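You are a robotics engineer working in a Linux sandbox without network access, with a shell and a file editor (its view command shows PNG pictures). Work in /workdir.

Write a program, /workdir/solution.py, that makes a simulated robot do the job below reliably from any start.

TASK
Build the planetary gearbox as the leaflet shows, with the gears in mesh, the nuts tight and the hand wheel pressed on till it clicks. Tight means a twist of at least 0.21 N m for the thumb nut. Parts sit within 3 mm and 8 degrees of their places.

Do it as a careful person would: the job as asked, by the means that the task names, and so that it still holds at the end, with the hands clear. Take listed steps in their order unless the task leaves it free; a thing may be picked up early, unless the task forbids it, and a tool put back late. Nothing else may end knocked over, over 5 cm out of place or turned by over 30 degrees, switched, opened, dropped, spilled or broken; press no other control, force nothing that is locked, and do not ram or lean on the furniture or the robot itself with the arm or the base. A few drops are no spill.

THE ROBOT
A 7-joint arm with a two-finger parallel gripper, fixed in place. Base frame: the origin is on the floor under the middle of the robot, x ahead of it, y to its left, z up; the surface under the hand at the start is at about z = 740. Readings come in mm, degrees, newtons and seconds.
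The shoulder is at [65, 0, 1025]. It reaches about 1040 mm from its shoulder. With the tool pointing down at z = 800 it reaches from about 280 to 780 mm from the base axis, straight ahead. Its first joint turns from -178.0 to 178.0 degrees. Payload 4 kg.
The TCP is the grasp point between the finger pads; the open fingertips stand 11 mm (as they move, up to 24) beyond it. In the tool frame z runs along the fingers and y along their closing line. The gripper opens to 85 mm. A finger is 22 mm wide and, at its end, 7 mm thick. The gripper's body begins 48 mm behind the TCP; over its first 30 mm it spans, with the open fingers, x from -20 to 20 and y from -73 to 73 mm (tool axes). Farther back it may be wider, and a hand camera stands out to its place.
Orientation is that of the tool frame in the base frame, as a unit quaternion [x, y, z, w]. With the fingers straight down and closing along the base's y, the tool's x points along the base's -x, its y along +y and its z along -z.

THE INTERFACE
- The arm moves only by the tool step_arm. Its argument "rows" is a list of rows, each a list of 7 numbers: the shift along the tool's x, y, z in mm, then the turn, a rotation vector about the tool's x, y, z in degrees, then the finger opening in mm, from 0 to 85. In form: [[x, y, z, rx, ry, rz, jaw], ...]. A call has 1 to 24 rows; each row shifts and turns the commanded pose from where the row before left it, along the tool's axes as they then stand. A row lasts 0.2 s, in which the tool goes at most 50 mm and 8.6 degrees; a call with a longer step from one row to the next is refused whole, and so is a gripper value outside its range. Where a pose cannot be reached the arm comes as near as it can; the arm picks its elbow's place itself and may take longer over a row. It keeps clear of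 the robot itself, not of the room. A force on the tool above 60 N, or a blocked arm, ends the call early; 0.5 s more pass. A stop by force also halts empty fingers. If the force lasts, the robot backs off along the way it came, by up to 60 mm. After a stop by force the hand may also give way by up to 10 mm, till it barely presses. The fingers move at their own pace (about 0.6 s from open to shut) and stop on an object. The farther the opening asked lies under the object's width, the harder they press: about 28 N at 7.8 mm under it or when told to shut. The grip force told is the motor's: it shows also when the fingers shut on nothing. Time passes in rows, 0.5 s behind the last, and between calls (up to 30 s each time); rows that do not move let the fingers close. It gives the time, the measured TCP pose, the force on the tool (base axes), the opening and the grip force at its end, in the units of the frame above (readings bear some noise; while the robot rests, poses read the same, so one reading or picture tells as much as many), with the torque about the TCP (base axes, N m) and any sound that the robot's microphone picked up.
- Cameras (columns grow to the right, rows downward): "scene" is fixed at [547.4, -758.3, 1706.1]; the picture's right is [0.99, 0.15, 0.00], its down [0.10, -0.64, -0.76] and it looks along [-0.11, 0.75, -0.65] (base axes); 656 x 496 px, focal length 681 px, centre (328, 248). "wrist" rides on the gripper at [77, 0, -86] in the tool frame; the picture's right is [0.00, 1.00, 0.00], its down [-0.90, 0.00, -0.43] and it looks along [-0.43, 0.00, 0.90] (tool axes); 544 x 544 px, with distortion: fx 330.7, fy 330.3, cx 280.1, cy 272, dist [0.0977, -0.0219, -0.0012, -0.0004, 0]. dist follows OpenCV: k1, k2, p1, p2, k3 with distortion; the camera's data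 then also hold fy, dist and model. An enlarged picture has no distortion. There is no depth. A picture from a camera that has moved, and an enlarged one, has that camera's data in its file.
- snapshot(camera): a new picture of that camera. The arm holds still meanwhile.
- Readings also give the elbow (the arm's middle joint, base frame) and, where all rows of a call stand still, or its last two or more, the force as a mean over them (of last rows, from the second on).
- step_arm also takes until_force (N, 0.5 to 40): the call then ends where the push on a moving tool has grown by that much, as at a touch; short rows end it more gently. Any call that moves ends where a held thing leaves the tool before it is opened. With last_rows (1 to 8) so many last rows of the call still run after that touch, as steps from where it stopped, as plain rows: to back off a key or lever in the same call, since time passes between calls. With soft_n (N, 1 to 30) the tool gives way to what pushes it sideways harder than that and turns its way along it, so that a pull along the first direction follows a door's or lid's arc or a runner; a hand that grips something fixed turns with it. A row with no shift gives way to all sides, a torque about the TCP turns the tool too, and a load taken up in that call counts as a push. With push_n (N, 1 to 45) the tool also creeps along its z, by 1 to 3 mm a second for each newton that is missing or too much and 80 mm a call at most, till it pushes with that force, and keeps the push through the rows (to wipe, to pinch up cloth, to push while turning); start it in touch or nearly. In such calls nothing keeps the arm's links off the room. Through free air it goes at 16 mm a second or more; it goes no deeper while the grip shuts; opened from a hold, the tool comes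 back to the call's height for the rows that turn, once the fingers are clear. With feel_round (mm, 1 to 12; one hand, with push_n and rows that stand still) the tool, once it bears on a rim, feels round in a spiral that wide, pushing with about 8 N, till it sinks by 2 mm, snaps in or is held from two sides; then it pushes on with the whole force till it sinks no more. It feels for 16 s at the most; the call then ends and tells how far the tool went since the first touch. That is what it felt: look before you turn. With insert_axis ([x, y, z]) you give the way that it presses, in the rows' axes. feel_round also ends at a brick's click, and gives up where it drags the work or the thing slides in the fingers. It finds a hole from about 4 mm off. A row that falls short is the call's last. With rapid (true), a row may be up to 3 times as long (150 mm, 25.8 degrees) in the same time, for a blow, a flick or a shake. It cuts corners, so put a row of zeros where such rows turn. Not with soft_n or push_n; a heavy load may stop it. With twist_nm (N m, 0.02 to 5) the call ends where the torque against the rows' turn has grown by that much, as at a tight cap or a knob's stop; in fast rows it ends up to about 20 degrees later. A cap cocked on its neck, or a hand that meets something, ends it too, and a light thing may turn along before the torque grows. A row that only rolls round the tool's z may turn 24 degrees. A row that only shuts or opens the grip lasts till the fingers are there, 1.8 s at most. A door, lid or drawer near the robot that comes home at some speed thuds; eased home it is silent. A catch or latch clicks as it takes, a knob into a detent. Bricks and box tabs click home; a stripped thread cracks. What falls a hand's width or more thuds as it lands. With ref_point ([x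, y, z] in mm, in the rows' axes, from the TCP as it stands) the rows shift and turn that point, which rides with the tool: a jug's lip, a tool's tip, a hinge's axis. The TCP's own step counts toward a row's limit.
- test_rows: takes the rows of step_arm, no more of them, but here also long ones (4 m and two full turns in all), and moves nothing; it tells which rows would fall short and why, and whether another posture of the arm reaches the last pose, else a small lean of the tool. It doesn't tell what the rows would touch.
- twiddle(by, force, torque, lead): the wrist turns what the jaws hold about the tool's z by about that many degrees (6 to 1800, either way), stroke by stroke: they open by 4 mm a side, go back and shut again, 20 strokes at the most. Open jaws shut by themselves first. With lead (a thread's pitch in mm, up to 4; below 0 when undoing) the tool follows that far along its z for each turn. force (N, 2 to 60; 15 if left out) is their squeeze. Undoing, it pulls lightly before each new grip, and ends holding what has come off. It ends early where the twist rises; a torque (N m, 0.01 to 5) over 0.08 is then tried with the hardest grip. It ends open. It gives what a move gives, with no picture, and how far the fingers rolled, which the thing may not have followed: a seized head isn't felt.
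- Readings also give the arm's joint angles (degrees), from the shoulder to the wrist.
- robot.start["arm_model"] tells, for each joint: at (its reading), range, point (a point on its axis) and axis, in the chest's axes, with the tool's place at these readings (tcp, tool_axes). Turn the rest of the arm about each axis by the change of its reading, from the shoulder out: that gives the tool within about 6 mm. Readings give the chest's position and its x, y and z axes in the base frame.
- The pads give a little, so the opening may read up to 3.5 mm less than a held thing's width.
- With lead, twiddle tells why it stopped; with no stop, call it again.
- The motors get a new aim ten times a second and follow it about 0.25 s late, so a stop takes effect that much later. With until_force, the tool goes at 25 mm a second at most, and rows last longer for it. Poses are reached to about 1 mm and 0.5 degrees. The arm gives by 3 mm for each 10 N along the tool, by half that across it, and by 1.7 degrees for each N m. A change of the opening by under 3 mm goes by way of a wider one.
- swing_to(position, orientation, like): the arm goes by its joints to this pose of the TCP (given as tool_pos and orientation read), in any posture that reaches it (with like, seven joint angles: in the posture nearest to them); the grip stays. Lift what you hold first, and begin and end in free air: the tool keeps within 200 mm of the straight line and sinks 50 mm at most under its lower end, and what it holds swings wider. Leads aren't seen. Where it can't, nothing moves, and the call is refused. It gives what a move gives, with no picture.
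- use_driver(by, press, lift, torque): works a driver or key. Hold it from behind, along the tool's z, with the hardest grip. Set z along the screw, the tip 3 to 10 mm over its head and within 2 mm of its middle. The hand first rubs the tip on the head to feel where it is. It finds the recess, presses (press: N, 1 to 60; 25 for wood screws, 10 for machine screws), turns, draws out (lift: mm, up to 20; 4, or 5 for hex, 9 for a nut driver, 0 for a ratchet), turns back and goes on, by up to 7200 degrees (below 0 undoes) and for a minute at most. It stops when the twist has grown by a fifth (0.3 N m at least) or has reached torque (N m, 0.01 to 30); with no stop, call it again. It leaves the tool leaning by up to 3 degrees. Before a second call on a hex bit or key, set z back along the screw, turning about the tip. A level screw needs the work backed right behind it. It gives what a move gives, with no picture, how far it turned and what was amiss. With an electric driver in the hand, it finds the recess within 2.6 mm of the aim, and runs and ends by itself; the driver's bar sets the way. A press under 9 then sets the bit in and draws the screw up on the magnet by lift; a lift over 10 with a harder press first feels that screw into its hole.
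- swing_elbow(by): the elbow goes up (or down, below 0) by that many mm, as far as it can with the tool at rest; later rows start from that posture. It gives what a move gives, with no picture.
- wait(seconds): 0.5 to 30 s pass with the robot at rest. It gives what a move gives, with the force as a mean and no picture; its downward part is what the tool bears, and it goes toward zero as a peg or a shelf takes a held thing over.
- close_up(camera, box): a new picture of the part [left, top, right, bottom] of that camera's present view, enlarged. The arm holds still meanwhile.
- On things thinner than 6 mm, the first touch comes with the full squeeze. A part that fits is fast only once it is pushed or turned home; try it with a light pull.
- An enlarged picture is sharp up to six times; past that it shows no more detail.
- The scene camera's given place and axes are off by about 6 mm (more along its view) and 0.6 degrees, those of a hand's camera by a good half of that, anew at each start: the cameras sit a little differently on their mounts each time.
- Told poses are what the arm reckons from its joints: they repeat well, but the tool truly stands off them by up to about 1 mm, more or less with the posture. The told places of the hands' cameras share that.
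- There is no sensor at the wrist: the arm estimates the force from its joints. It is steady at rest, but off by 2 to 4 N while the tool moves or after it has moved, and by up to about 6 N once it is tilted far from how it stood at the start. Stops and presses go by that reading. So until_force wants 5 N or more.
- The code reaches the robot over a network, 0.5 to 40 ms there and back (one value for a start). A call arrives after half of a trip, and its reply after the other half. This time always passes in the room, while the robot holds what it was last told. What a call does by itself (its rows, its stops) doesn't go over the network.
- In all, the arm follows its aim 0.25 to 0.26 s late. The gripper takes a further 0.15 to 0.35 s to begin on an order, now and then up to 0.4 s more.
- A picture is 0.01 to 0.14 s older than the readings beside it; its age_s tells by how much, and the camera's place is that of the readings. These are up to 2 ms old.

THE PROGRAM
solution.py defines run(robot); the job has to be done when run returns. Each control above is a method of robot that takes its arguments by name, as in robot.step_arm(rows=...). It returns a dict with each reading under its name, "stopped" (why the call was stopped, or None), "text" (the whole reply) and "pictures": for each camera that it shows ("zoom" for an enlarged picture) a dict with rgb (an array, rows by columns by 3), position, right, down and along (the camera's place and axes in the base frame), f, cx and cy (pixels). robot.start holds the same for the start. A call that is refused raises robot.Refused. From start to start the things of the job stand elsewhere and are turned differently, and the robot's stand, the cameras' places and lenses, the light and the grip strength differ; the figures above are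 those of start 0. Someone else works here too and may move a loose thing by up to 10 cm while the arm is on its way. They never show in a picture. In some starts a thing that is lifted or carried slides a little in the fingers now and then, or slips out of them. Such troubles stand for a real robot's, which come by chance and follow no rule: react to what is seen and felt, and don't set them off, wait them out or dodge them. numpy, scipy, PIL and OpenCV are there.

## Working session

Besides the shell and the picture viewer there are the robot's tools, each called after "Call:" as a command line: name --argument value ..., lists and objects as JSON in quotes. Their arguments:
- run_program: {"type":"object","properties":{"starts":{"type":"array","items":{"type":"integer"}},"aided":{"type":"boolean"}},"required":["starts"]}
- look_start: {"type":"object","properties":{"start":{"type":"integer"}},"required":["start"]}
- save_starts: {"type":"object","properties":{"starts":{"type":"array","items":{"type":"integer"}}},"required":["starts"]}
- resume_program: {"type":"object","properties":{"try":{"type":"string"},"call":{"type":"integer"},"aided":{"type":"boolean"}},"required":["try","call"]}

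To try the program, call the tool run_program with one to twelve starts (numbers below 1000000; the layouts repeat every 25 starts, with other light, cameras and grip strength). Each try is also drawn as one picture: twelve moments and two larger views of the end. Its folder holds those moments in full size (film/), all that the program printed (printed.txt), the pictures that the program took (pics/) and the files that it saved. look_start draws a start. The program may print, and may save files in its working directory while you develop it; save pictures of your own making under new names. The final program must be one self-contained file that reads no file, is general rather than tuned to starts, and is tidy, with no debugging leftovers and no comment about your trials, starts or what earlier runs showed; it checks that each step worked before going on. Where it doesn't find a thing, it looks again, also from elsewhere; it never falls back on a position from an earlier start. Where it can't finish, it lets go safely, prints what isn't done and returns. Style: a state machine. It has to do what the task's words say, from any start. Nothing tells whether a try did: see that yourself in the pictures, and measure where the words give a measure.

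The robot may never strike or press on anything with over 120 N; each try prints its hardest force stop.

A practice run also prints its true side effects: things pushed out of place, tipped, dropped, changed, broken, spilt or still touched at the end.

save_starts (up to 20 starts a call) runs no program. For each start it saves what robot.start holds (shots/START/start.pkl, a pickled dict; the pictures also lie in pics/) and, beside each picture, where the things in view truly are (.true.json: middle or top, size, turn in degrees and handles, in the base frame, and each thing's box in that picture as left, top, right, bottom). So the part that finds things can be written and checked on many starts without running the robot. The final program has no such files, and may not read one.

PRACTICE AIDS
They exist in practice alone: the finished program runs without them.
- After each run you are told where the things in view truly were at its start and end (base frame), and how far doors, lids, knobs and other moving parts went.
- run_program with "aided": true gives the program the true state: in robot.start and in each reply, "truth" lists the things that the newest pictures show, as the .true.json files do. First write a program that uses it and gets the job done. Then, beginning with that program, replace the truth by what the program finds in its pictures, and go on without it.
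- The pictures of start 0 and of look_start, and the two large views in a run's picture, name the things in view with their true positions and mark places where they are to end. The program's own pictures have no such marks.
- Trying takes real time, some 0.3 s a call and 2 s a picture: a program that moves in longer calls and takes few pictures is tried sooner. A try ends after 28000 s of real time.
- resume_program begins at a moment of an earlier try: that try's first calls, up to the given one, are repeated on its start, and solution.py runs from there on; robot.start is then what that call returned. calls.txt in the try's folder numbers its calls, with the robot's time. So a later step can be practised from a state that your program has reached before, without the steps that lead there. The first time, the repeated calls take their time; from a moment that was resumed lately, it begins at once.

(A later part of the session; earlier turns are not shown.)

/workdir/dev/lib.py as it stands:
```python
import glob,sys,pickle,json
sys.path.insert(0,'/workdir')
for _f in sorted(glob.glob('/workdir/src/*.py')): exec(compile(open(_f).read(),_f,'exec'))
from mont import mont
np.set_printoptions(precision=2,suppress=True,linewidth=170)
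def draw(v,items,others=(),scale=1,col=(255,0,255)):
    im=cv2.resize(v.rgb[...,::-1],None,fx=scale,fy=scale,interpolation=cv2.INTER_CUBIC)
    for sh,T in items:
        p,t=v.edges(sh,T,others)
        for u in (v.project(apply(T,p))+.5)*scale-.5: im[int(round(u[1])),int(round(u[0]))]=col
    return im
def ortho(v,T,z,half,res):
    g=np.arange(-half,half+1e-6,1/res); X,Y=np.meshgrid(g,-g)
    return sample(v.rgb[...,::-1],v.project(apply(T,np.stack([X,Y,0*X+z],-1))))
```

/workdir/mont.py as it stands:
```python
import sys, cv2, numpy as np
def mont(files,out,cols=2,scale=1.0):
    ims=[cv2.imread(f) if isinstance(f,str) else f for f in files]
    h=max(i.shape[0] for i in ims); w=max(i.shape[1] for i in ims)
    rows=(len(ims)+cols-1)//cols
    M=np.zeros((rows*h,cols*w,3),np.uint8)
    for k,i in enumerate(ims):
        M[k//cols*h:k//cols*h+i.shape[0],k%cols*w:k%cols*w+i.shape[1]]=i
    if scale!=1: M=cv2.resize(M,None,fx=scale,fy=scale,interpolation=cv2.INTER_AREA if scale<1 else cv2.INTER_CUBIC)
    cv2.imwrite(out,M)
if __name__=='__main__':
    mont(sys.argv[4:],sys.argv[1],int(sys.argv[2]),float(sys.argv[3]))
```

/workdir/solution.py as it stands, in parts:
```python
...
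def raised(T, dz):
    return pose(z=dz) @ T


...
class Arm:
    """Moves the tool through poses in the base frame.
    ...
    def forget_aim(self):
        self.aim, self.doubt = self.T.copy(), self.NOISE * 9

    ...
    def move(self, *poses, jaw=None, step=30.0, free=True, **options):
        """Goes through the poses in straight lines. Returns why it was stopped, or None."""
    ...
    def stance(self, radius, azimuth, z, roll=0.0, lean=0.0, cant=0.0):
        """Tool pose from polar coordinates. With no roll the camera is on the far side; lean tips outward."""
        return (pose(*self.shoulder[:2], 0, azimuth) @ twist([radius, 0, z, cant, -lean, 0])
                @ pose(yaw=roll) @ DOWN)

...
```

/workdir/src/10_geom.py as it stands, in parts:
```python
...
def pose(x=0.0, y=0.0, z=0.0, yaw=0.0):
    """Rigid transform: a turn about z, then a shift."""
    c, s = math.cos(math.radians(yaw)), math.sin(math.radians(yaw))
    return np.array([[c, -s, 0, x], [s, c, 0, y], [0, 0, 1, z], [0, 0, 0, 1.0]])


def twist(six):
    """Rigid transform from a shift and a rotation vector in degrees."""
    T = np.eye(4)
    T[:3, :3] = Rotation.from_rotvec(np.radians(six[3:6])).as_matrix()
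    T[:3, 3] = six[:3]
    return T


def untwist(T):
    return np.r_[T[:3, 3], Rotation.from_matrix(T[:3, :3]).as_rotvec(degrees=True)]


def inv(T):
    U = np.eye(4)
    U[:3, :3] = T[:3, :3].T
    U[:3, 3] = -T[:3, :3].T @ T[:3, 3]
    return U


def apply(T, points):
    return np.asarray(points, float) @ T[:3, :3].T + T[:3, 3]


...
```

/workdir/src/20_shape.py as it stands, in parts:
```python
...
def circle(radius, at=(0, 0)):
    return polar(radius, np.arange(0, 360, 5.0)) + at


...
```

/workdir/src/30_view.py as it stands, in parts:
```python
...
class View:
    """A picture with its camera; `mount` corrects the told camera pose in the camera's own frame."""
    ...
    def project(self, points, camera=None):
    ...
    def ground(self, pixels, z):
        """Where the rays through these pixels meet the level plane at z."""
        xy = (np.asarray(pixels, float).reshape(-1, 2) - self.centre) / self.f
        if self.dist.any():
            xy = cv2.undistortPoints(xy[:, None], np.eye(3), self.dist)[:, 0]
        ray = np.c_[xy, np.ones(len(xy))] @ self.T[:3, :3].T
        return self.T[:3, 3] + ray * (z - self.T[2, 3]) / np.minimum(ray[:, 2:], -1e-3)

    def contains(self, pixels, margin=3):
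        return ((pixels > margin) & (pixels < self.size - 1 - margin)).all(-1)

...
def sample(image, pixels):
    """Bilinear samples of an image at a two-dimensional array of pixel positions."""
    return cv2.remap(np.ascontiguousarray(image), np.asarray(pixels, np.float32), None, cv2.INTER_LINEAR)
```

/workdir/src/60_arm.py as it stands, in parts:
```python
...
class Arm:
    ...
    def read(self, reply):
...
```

Call:
run_program --starts '[26,53,85]' --aided true

```text
start 26: the program ran to its end; ended at 38 s after 25 calls; force stops 0; side effects: none; picture: runs/006_start26/film.png
truly, at the start (base frame, mm): planet carrier middle [285.0, 330.0, 759.0], turned -94.0 degrees; ring gear middle [339.0, 604.0, 748.0], turned 148.0 degrees; sun gear middle [142.0, 567.0, 773.0], turned 74.0 degrees; bearing bridge middle [667.0, 251.0, 744.0], turned 39.0 degrees; planet gear middle [212.0, 470.0, 755.0], turned 154.0 degrees; planet bush middle [762.0, 160.0, 755.0], turned 18.0 degrees; spacer middle [293.0, 216.0, 750.0], turned -178.0 degrees; planet gear middle [29.0, 559.0, 755.0], turned 135.0 degrees; planet bush middle [623.0, 2.0, 755.0], turned -87.0 degrees; spacer middle [221.0, 397.0, 750.0], turned 107.0 degrees; planet gear middle [205.0, 756.0, 755.0], turned 64.0 degrees; planet bush middle [640.0, -104.0, 755.0], turned 144.0 degrees; spacer middle [573.0, -86.0, 750.0], turned -151.0 degrees; thumb nut middle [823.0, 63.0, 747.0], turned 30.0 degrees; thumb nut middle [560.0, 12.0, 747.0], turned 3.0 degrees; thumb nut middle [412.0, 117.0, 747.0], turned 55.0 degrees
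truly, at the end (base frame, mm): planet carrier middle [285.0, 330.0, 759.0], turned -94.0 degrees; ring gear middle [339.0, 604.0, 748.0], turned 148.0 degrees; sun gear middle [142.0, 567.0, 773.0], turned 74.0 degrees; bearing bridge middle [667.0, 251.0, 744.0], turned 39.0 degrees; planet gear middle [212.0, 470.0, 755.0], turned 154.0 degrees; planet bush middle [762.0, 160.0, 755.0], turned 18.0 degrees; spacer middle [293.0, 216.0, 750.0], turned -178.0 degrees; planet gear middle [29.0, 559.0, 755.0], turned 135.0 degrees; planet bush middle [623.0, 2.0, 755.0], turned -87.0 degrees; spacer middle [221.0, 397.0, 750.0], turned 107.0 degrees; planet gear middle [205.0, 756.0, 755.0], turned 64.0 degrees; planet bush middle [640.0, -104.0, 755.0], turned 144.0 degrees; spacer middle [573.0, -86.0, 750.0], turned -151.0 degrees; thumb nut middle [823.0, 63.0, 747.0], turned 30.0 degrees; thumb nut middle [560.0, 12.0, 747.0], turned 3.0 degrees; thumb nut middle [412.0, 117.0, 747.0], turned 55.0 degrees
centre [442. 372. 740.] 533.5614463146111 44.25860086345192 735.1610360727647 309.50084006348027
[43.1, 14.7, -1.5, 73.9, 0.4, 91.5, 0.0] 9.0 None
[43.1, 14.7, -1.5, 73.9, 0.4, 91.5, 0.0] 9.8 None
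None [-0.1 -0.   0.2 -0.  -0.1 -0.1] [91.5, 24.9, -21.0, 70.2, 8.8, 86.5, -6.9]
None [-0.1 -0.2  0.2  0.  -0.5 -0.1] [97.1, 41.8, -19.0, 45.0, 15.0, 73.3, -6.4]

start 53: the program ran to its end; ended at 37 s after 25 calls; force stops 0; side effects: none; picture: runs/006_start53/film.png
truly, at the start (base frame, mm): planet carrier middle [141.0, 544.0, 759.0], turned -9.0 degrees; ring gear middle [329.0, 594.0, 748.0], turned 35.0 degrees; sun gear middle [91.0, 706.0, 773.0], turned 174.0 degrees; bearing bridge middle [758.0, 136.0, 744.0], turned -43.0 degrees; planet gear middle [18.0, 616.0, 755.0], turned -27.0 degrees; planet bush middle [541.0, 192.0, 755.0], turned 132.0 degrees; spacer middle [507.0, 50.0, 750.0], turned -138.0 degrees; planet gear middle [214.0, 667.0, 755.0], turned 151.0 degrees; planet bush middle [561.0, 28.0, 755.0], turned 143.0 degrees; spacer middle [304.0, 340.0, 750.0], turned 144.0 degrees; planet gear middle [312.0, 870.0, 755.0], turned -150.0 degrees; planet bush middle [244.0, 351.0, 755.0], turned 64.0 degrees; spacer middle [542.0, 127.0, 750.0], turned -19.0 degrees; thumb nut middle [646.0, 66.0, 747.0], turned 1.0 degrees; thumb nut middle [532.0, 348.0, 747.0], turned -51.0 degrees; thumb nut middle [642.0, 430.0, 747.0], turned 0.0 degrees
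truly, at the end (base frame, mm): planet carrier middle [141.0, 544.0, 759.0], turned -9.0 degrees; ring gear middle [329.0, 594.0, 748.0], turned 35.0 degrees; sun gear middle [91.0, 706.0, 773.0], turned 174.0 degrees; bearing bridge middle [758.0, 136.0, 744.0], turned -43.0 degrees; planet gear middle [18.0, 616.0, 755.0], turned -27.0 degrees; planet bush middle [541.0, 192.0, 755.0], turned 132.0 degrees; spacer middle [507.0, 50.0, 750.0], turned -138.0 degrees; planet gear middle [214.0, 667.0, 755.0], turned 151.0 degrees; planet bush middle [561.0, 28.0, 755.0], turned 143.0 degrees; spacer middle [304.0, 340.0, 750.0], turned 144.0 degrees; planet gear middle [312.0, 870.0, 755.0], turned -150.0 degrees; planet bush middle [244.0, 351.0, 755.0], turned 64.0 degrees; spacer middle [542.0, 127.0, 750.0], turned -19.0 degrees; thumb nut middle [646.0, 66.0, 747.0], turned 1.0 degrees; thumb nut middle [532.0, 348.0, 747.0], turned -51.0 degrees; thumb nut middle [642.0, 430.0, 747.0], turned 0.0 degrees
centre [472. 392. 740.] 569.1705814201883 43.57548324233948 735.1865339265229 309.50016155084637
[41.9, 14.7, -2.0, 74.0, 0.4, 91.4, -0.2] 9.7 None
[41.9, 14.6, -2.0, 74.0, 0.4, 91.4, -0.2] 10.5 None
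None [-0.5 -0.1  0.1 -0.1 -0.2 -0. ] [90.7, 24.9, -21.4, 70.1, 9.0, 86.7, -7.2]
None [ 0.4  0.4 -0.2 -0.2 -0.1 -0.1] [96.3, 41.6, -19.3, 45.3, 15.4, 72.9, -6.7]

start 85: the program ran to its end; ended at 34 s after 25 calls; force stops 0; side effects: none; picture: runs/006_start85/film.png
truly, at the start (base frame, mm): planet carrier middle [315.0, 419.0, 759.0], turned -30.0 degrees; ring gear middle [446.0, 601.0, 748.0], turned -81.0 degrees; sun gear middle [193.0, 639.0, 773.0], turned -177.0 degrees; bearing bridge middle [730.0, 222.0, 744.0], turned 50.0 degrees; planet gear middle [228.0, 359.0, 755.0], turned 5.0 degrees; planet bush middle [389.0, 213.0, 755.0], turned 109.0 degrees; spacer middle [659.0, 70.0, 750.0], turned 111.0 degrees; planet gear middle [252.0, 503.0, 755.0], turned 110.0 degrees; planet bush middle [888.0, 323.0, 755.0], turned -9.0 degrees; spacer middle [578.0, 67.0, 750.0], turned -132.0 degrees; planet gear middle [416.0, 788.0, 755.0], turned 114.0 degrees; planet bush middle [565.0, 180.0, 755.0], turned -42.0 degrees; spacer middle [797.0, 108.0, 750.0], turned -53.0 degrees; thumb nut middle [636.0, 121.0, 747.0], turned -137.0 degrees; thumb nut middle [766.0, 50.0, 747.0], turned -45.0 degrees; thumb nut middle [511.0, 146.0, 747.0], turned -42.0 degrees
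truly, at the end (base frame, mm): planet carrier middle [315.0, 419.0, 759.0], turned -30.0 degrees; ring gear middle [446.0, 601.0, 748.0], turned -81.0 degrees; sun gear middle [193.0, 639.0, 773.0], turned -177.0 degrees; bearing bridge middle [730.0, 222.0, 744.0], turned 50.0 degrees; planet gear middle [228.0, 359.0, 755.0], turned 5.0 degrees; planet bush middle [389.0, 213.0, 755.0], turned 109.0 degrees; spacer middle [659.0, 70.0, 750.0], turned 111.0 degrees; planet gear middle [252.0, 503.0, 755.0], turned 110.0 degrees; spacer middle [578.0, 67.0, 750.0], turned -132.0 degrees; planet gear middle [416.0, 788.0, 755.0], turned 114.0 degrees; planet bush middle [565.0, 180.0, 755.0], turned -42.0 degrees; spacer middle [797.0, 108.0, 750.0], turned -53.0 degrees; thumb nut middle [636.0, 121.0, 747.0], turned -137.0 degrees; thumb nut middle [766.0, 50.0, 747.0], turned -45.0 degrees; thumb nut middle [511.0, 146.0, 747.0], turned -42.0 degrees; hand wheel middle [708.0, 38.0, 749.0], turned -137.0 degrees
centre [474. 411. 740.] 583.1183042707682 44.771965160603614 735.1545049608656 309.5001453957655
[42.8, 14.6, -2.5, 74.0, 0.7, 91.4, -0.5] 9.0 None
[42.8, 14.6, -2.6, 74.0, 0.7, 91.4, -0.5] 9.8 None
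None [-0.5  0.2 -0.2 -0.1 -0.1  0.2] [91.6, 24.9, -21.7, 70.1, 9.1, 86.7, -7.4]
None [ 0.4  0.   0.1 -0.1 -0.4 -0.1] [97.5, 41.8, -19.6, 44.8, 15.5, 73.4, -6.7]
```

```bash
cd /workdir; ls runs; python3 mont.py tmp/a.png 4 0.7 runs/*start85/pics/*wrist.png
```

```text
002_start0
003_start0
004_start0
005_start0
006_start26
006_start53
006_start85
```

View /workdir/tmp/a.png

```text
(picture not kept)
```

Call:
save_starts --starts '[25,27,29,30,31,32,33,34,35,36,50,51,52,54,55,56,57,58,59,61]'

```text
shots/25: start.pkl, pics/000_scene.true.json, pics/000_wrist.true.json
shots/27: start.pkl, pics/000_scene.true.json, pics/000_wrist.true.json
shots/29: start.pkl, pics/000_scene.true.json, pics/000_wrist.true.json
shots/30: start.pkl, pics/000_scene.true.json, pics/000_wrist.true.json
shots/31: start.pkl, pics/000_scene.true.json, pics/000_wrist.true.json
shots/32: start.pkl, pics/000_scene.true.json, pics/000_wrist.true.json
shots/33: start.pkl, pics/000_scene.true.json, pics/000_wrist.true.json
shots/34: start.pkl, pics/000_scene.true.json, pics/000_wrist.true.json
shots/35: start.pkl, pics/000_scene.true.json, pics/000_wrist.true.json
shots/36: start.pkl, pics/000_scene.true.json, pics/000_wrist.true.json
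shots/50: start.pkl, pics/000_scene.true.json, pics/000_wrist.true.json
shots/51: start.pkl, pics/000_scene.true.json, pics/000_wrist.true.json
shots/52: start.pkl, pics/000_scene.true.json, pics/000_wrist.true.json
shots/54: start.pkl, pics/000_scene.true.json, pics/000_wrist.true.json
shots/55: start.pkl, pics/000_scene.true.json, pics/000_wrist.true.json
shots/56: start.pkl, pics/000_scene.true.json, pics/000_wrist.true.json
shots/57: start.pkl, pics/000_scene.true.json, pics/000_wrist.true.json
shots/58: start.pkl, pics/000_scene.true.json, pics/000_wrist.true.json
shots/59: start.pkl, pics/000_scene.true.json, pics/000_wrist.true.json
shots/61: start.pkl, pics/000_scene.true.json, pics/000_wrist.true.json
```

```bash
cd /workdir; cat > dev/c1.py <<'EOF'
exec(open('dev/lib.py').read())
import os
st={}; sizes=set()
for s in sorted(map(int,os.listdir('shots'))):
    d=pickle.load(open(f'shots/{s}/start.pkl','rb')); v=View(d['pictures']['wrist'])
    lg=np.log(cv2.GaussianBlur(v.rgb.astype('f4'),(0,0),0.8)+6)
    F=np.dstack([lg[...,0]-lg[...,1],lg[...,1]-lg[...,2],lg[...,1]])
    m=(F[...,1]>0.25)&(F[...,1]<0.7)&(F[...,0]>0)&(F[...,0]<.35)&(F[...,2]>4.3); tb=np.median(F[m],0)
    print(s,tb,np.percentile(F[m]-tb,[2,98],axis=0).T.ravel(),round(m.mean(),2)) if s%3==0 else 0
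    for t in json.load(open(f'shots/{s}/pics/000_wrist.true.json'))['things']:
        sizes.add((t['name'],tuple(t['size']),t['tilt']))
        c=np.array(t['centre'],float); T=pose(c[0],c[1],740,t['yaw']); n=t['name']
        P={'planet carrier':(0,-9,12,9),'ring gear':(0,9.5,62,16),'bearing bridge':(0,18.5,13,9),'sun gear':(0,0,13,16),'planet gear':(0,0,13,16),'thumb nut':(0,0,9,14),'hand wheel':(0,0,8,19),'spacer':(0,0,4,10),'planet bush':(0,0,2,12)}[n]
        u=v.project(apply(T,np.c_[circle(P[2],P[:2]),np.full(72,P[3])]))
        if v.contains(u).all() and u[:,1].max()<330: st.setdefault(n,[]).append(np.median(sample(F,u[None])[0],0)-tb)
for n,a in st.items(): print(n,len(a),np.percentile(a,[0,10,50,90,100],axis=0).T.tolist().__class__(np.percentile(a,[0,10,50,90,100],axis=0).T.round(2).tolist()))
print(sizes)
EOF
python3 dev/c1.py
```

```text
0 [0.13 0.33 4.82] [-0.02  0.02 -0.05  0.03 -0.38  0.12] 0.49
3 [0.15 0.36 4.95] [-0.03  0.02 -0.06  0.03 -0.44  0.1 ] 0.44
6 [0.14 0.36 4.9 ] [-0.03  0.02 -0.05  0.04 -0.38  0.14] 0.48
9 [0.07 0.29 4.84] [-0.01  0.02 -0.03  0.02 -0.34  0.13] 0.35
27 [0.12 0.31 4.83] [-0.02  0.03 -0.05  0.03 -0.39  0.1 ] 0.48
30 [0.14 0.34 4.76] [-0.03  0.03 -0.06  0.04 -0.36  0.12] 0.46
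33 [0.12 0.3  5.02] [-0.01  0.02 -0.04  0.04 -0.35  0.1 ] 0.45
36 [0.12 0.37 5.  ] [-0.02  0.03 -0.07  0.05 -0.49  0.13] 0.3
51 [0.15 0.35 5.02] [-0.01  0.02 -0.05  0.03 -0.37  0.08] 0.49
54 [0.1  0.28 5.11] [-0.01  0.02 -0.03  0.04 -0.37  0.11] 0.47
57 [0.14 0.33 4.99] [-0.03  0.02 -0.05  0.03 -0.37  0.15] 0.44
ring gear 5 [[-0.12, -0.12, -0.11, -0.11, -0.11], [-0.26, -0.26, -0.25, -0.25, -0.24], [0.12, 0.18, 0.3, 0.33, 0.34]]
planet gear 20 [[-0.61, -0.55, -0.49, -0.34, -0.33], [-0.93, -0.92, -0.87, -0.79, -0.73], [-1.08, -1.01, -0.78, -0.59, -0.47]]
spacer 46 [[-0.94, -0.92, -0.78, -0.62, -0.5], [0.14, 0.17, 0.25, 0.33, 0.34], [-0.78, -0.63, -0.4, -0.22, -0.14]]
planet bush 52 [[0.03, 0.11, 0.17, 0.25, 0.26], [0.04, 0.25, 0.64, 1.03, 1.25], [-1.83, -1.09, -0.61, -0.39, -0.17]]
thumb nut 37 [[-0.13, -0.13, -0.11, -0.09, -0.05], [-0.32, -0.31, -0.26, -0.23, -0.17], [-0.37, -0.25, -0.08, 0.51, 0.59]]
bearing bridge 9 [[-0.16, -0.16, -0.15, -0.12, -0.08], [-0.37, -0.36, -0.34, -0.31, -0.29], [-1.65, -1.61, -1.55, -1.31, -1.3]]
planet carrier 11 [[1.17, 1.21, 1.31, 1.34, 1.34], [-0.11, -0.1, -0.03, 0.0, 0.03], [-1.85, -1.74, -1.62, -1.12, -0.94]]
sun gear 3 [[0.07, 0.08, 0.09, 0.1, 0.1], [0.58, 0.65, 0.94, 1.0, 1.02], [-0.43, -0.39, -0.21, -0.21, -0.21]]
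{('sun gear', (41.0, 41.0, 67.0), 0), ('planet gear', (41.0, 41.0, 30.0), 0), ('planet carrier', (84.0, 76.0, 38.0), 0), ('bearing bridge', (150.0, 133.0, 9.0), 0), ('spacer', (18.0, 18.0, 20.0), 0), ('ring gear', (150.0, 151.0, 16.0), 0), ('planet bush', (14.0, 14.0, 30.0), 0), ('thumb nut', (28.0, 28.0, 14.0), 0)}
```

```bash
cd /workdir; cat > dev/m4.py <<'EOF'
exec(open('dev/lib.py').read())
from scipy.optimize import least_squares
def load(f):
    d=json.load(open(f+'.json')); d['rgb']=cv2.imread(f+'.png')[...,::-1]; return d
v=View(load('runs/002_start0/pics/001_zoom'))
uv=np.array([[222,17],[551,186],[386,496],[100,293]])
def corners(x):
    W,H,a=x[3:6]; up=np.array([np.cos(np.radians(a)),0,np.sin(np.radians(a))])*H
    return apply(pose(x[0],x[1],745,x[2]),[up+[0,W/2,0],up-[0,W/2,0],[0,-W/2,0],[0,W/2,0]])
s=least_squares(lambda x:(v.project(corners(x))-uv).ravel(),[480,550,45,400,300,55]); P=pose(345.9,417.2,740,45)
print(s.x,s.fun,apply(inv(P),corners(s.x)),apply(inv(P),v.ground([[533,425]],742)))
mount,M=pickle.load(open('dev/m3.pkl','rb')); L=pickle.load(open('dev/geo0.pkl','rb'))
V=lambda t,i:View([l for l in L if l['tag']==t][i]['pic'],mount)
def TT(l): T=np.eye(4); T[:3,:3]=l['R']; T[:3,3]=l['p']; return T
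E=[inv(TT(l))@View(l['pic']).told for l in L if l['tag'] not in('scene','gripper')]
E0=E[0]@twist(np.mean([untwist(inv(E[0])@e) for e in E],0)); print(E0.round(4).tolist(),np.std([untwist(inv(E0)@e) for e in E],0),(E0@mount)[:3,3])
def grid(im,half,res,st):
    for k in np.arange(-half,half+1,st):
        for m in np.arange(-half,half+1,st): cv2.drawMarker(im,(int(round((k+half)*res)),int(round((m+half)*res))),(255,0,255),0,3 if k or m else 9)
    return im
ims=[grid(ortho(V('ring',0),M['ring'][1]@pose(62),15.8,24,11),24,11,4)]
for i in (0,3):
    l=[l for l in L if l['tag']=='finger'][i]; v=View(l['pic'],mount); tool=v.told@inv(E0)
    F=tool@np.array([[0,0,1,11],[1,0,0,l['w']/2],[0,1,0,0],[0,0,0,1.]])
    ims.append(grid((255*(ortho(v,F,0,30,8.8)/255)**.6).astype('u1'),30,8.8,5))
mont(ims,'tmp/a.png',3)
EOF
python3 dev/m4.py
```

```text
[484.48 589.59  45.76 412.91 295.58  59.92] [ 0.45  0.1  -0.47 -0.16  0.46  0.26 -0.42 -0.2 ] [[ 365.3   232.29  260.77]
 [ 370.74 -180.58  260.77]
 [ 222.61 -182.53    5.  ]
 [ 217.17  230.34    5.  ]] [[ 407.61 -184.98    2.  ]]
[[0.0, -0.9026, -0.4305, 76.7257], [1.0, -0.0002, 0.0004, -0.1206], [-0.0004, -0.4305, 0.9026, -86.0992], [0.0, 0.0, 0.0, 1.0]] [0.42 0.38 0.24 0.07 0.07 0.05] [ 73.44  -0.21 -82.58]
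```

View /workdir/tmp/a.png

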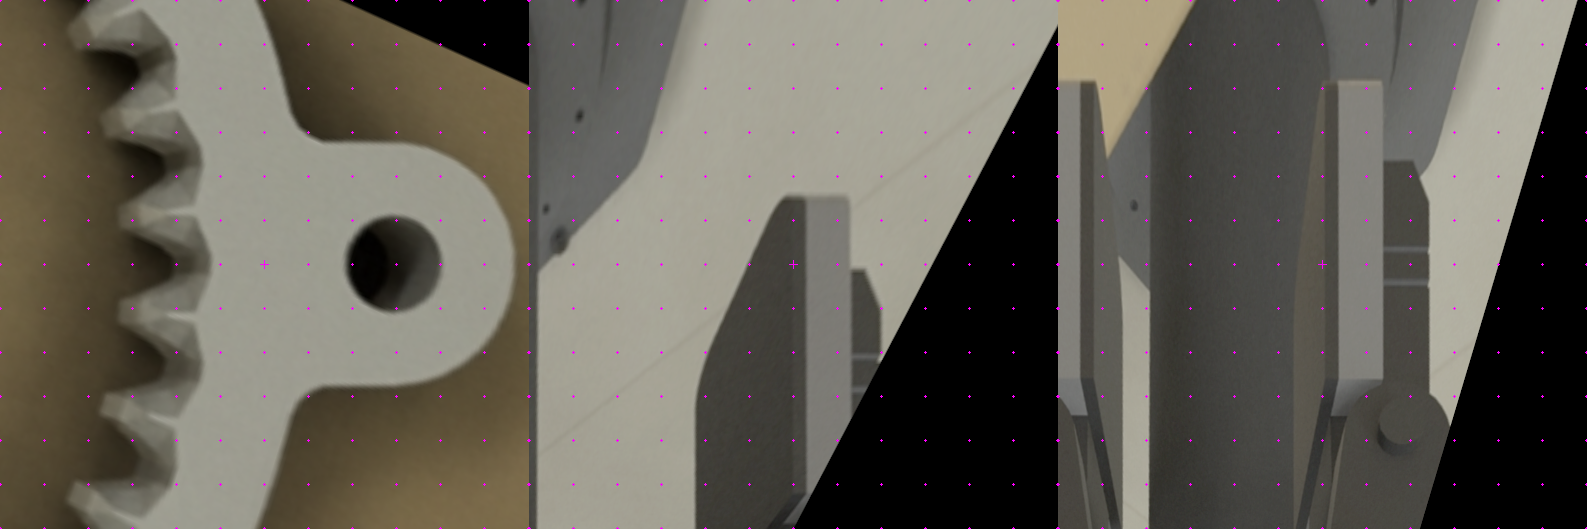

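```bash
cd /workdir; cat > dev/e4.py <<'EOF'
def run(robot):
    np.set_printoptions(precision=2,suppress=True,linewidth=170)
    A=Arm(robot)
    A.move(A.stance(480,70,1000,40)); 
    for T,step in ((A.stance(500,50,900,0),45),(A.stance(500,50,900,80),45),(A.stance(500,51,900,80),10),(A.stance(500,51.1,900,80),10)):
        A.move(T,step=step); print('moved',untwist(inv(A.aim)@A.T),A.reply['clock'])
        T0=A.T; v=View(robot.snapshot(camera='wrist')['pictures']['wrist']); print('  cam',(inv(T0)@v.told)[:3,3])
        for k in range(3):
            A.read(robot.wait(seconds=0.5 if k<2 else 5)); print('     ',untwist(inv(A.aim)@A.T),A.force,A.reply['clock'])
    # touch the table
    A.move(A.stance(450,10,900,0),jaw=20); A.move(A.stance(450,10,780,0))
    for step,f in ((1.0,6),(2.0,8),(4.0,8)):
        aim=A.aim.copy()
        s=A.move(raised(A.aim,-23),step=step,until_force=f); print(s,A.T[:3,3],A.force,A.reply['clock']); 
        if step==1: print(A.reply['text'][:300],list(A.reply))
        A.read(robot.wait(seconds=1)); print('   ',A.T[:3,3],A.force); p=A.T[:3,3]
        A.read(robot.step_arm(rows=[[0,0,-10,0,0,0,20]])); print('   up10',A.T[:3,3]-p,A.force); A.forget_aim()
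        A.move(A.stance(450,10,780,0))
EOF
cat src/*.py dev/e4.py > solution.py
```

```text
(no output)
```

Call:
run_program --starts '[0]' --aided true

```text
start 0: the program ran to its end; ended at 63 s after 35 calls; force stops 0; side effects: none; picture: runs/008_start0/film.png
truly, at the start (base frame, mm): planet carrier middle [272.0, 249.0, 759.0], turned 28.0 degrees; ring gear middle [218.0, 629.0, 748.0], turned 100.0 degrees; sun gear middle [-80.0, 690.0, 773.0], turned 26.0 degrees; bearing bridge middle [625.0, 336.0, 744.0], turned 137.0 degrees; planet gear middle [102.0, 446.0, 755.0], turned -49.0 degrees; planet bush middle [531.0, -20.0, 755.0], turned -143.0 degrees; spacer middle [389.0, 268.0, 750.0], turned 162.0 degrees; planet gear middle [163.0, 399.0, 755.0], turned 108.0 degrees; planet bush middle [593.0, 170.0, 755.0], turned 98.0 degrees; spacer middle [230.0, 344.0, 750.0], turned 84.0 degrees; planet gear middle [110.0, 783.0, 755.0], turned -163.0 degrees; planet bush middle [653.0, -55.0, 755.0], turned -126.0 degrees; spacer middle [511.0, 399.0, 750.0], turned 176.0 degrees; thumb nut middle [368.0, 167.0, 747.0], turned -41.0 degrees; thumb nut middle [714.0, 125.0, 747.0], turned 35.0 degrees; thumb nut middle [417.0, 221.0, 747.0], turned -63.0 degrees
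truly, at the end (base frame, mm): planet carrier middle [272.0, 249.0, 759.0], turned 28.0 degrees; ring gear middle [218.0, 629.0, 748.0], turned 100.0 degrees; bearing bridge middle [625.0, 336.0, 744.0], turned 137.0 degrees; planet gear middle [102.0, 446.0, 755.0], turned -49.0 degrees; planet bush middle [531.0, -20.0, 755.0], turned -143.0 degrees; spacer middle [389.0, 268.0, 750.0], turned 162.0 degrees; planet gear middle [163.0, 399.0, 755.0], turned 108.0 degrees; planet bush middle [593.0, 170.0, 755.0], turned 98.0 degrees; spacer middle [230.0, 344.0, 750.0], turned 84.0 degrees; planet gear middle [110.0, 783.0, 755.0], turned -163.0 degrees; planet bush middle [653.0, -55.0, 755.0], turned -126.0 degrees; thumb nut middle [368.0, 167.0, 747.0], turned -41.0 degrees; thumb nut middle [714.0, 125.0, 747.0], turned 35.0 degrees; thumb nut middle [417.0, 221.0, 747.0], turned -63.0 degrees; hand wheel middle [614.0, 19.0, 749.0], turned -22.0 degrees
moved [ 0.02  0.26 -0.1   0.15 -0.18 -0.19] 4.7
  cam [ 76.75  -0.5  -86.32]
      [-0.09 -0.18 -0.4   0.1  -0.07 -0.29] [-1.9  3.9 -1.3] 5.8
      [-0.09 -0.18 -0.3   0.1  -0.07 -0.29] [-2.3  4.4 -1.3] 6.8
      [-0.09 -0.18 -0.4   0.1  -0.07 -0.29] [-3.9  4.  -0.4] 12.3
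moved [ 0.41 -0.29  0.07 -0.06 -0.09 -0.23] 14.9
  cam [ 76.81  -0.08 -86.24]
      [ 0.35 -0.21 -0.03 -0.12  0.06 -0.02] [-2.2  0.5  0.8] 15.9
      [ 0.35 -0.21 -0.03 -0.12  0.06 -0.02] [-1.9  0.3  1.2] 17.0
      [ 0.35 -0.21 -0.03 -0.12  0.06 -0.02] [-1.5  0.7  0.7] 22.5
moved [-0.35  0.2  -0.2  -0.03 -0.07 -0.06] 23.3
  cam [ 77.36  -0.29 -85.94]
      [-0.28  0.13  0.   -0.09  0.08 -0.06] [-0.9  1.6  0.8] 24.4
      [-0.35  0.2   0.   -0.09  0.08 -0.06] [-0.8  2.   0.7] 25.4
      [-0.35  0.2   0.   -0.09  0.08 -0.06] [-1.4  2.2 -0.3] 30.9
moved [ 0.21  0.09 -0.15 -0.04 -0.09  0.02] 31.7
  cam [ 76.99  -0.47 -86.14]
      [ 0.07  0.1  -0.15 -0.09  0.06  0.02] [-1.9  3.3 -1.3] 32.8
      [ 0.07  0.1  -0.15 -0.09  0.06  0.02] [-1.5  2.8 -1.1] 33.8
      [ 0.07  0.1  -0.15 -0.09  0.06  0.02] [-1.5  2.1 -0.9] 39.3
stopped in row 19: the force on the tool changed by as much as was asked; the commanded pose now lies on the row's line, as far along as the tool got [503.4  77.8 764.3] [-1.3  2.6  0.8] 48.9
clock: 48.9
tool_pos: [503.4, 77.8, 764.3]
orientation: [0.996, 0.089, 0.001, -0.001]
wrist_force: [-1.3, 2.6, 0.8]
torque: [-0.26, -0.25, -0.14]
width: 20.1
finger_force: 0.1
joint angles: [31.8, 45.4, 33.6, 106.5, -38.2, 39.9, 34.5]
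elbow: [320.0, 154.0, 1318.3]
joints allow a turn about the tool' ['stopped', 'text', 'clock', 'tool_pos', 'orientation', 'wrist_force', 'torque', 'width', 'finger_force', 'joint angles', 'elbow', "joints allow a turn about the tool's z of", 'chest position', 'chest axes', 'stopped in row 19', 'truth', 'pictures']
    [503.4  77.8 764.4] [-1.   2.1  0.2]
   up10 [0.  0.1 9.8] [-1.3  0.2 -0.7]
stopped in row 11: the force on the tool changed by as much as was asked; the commanded pose now lies on the row's line, as far along as the tool got [503.1  77.9 764.5] [-2.5  2.8  1. ] 54.9
    [503.1  78.  764.5] [-2.   3.5  0.5]
   up10 [-0.2 -0.1 10.2] [-3.1  1.3  0.1]
stopped in row 6: the force on the tool changed by as much as was asked; the commanded pose now lies on the row's line, as far along as the tool got [504.   78.6 764.2] [-2.6  1.  -0.6] 59.7
    [502.9  78.8 764.3] [-1.9  1.3 -0.8]
   up10 [ 0.7 -0.1 10.5] [-1.9  1.7 -0.7]
```

```bash
cd /workdir; head -12 runs/007*/printed.txt
```

```text
head: cannot open 'runs/007*/printed.txt' for reading: No such file or directory
```

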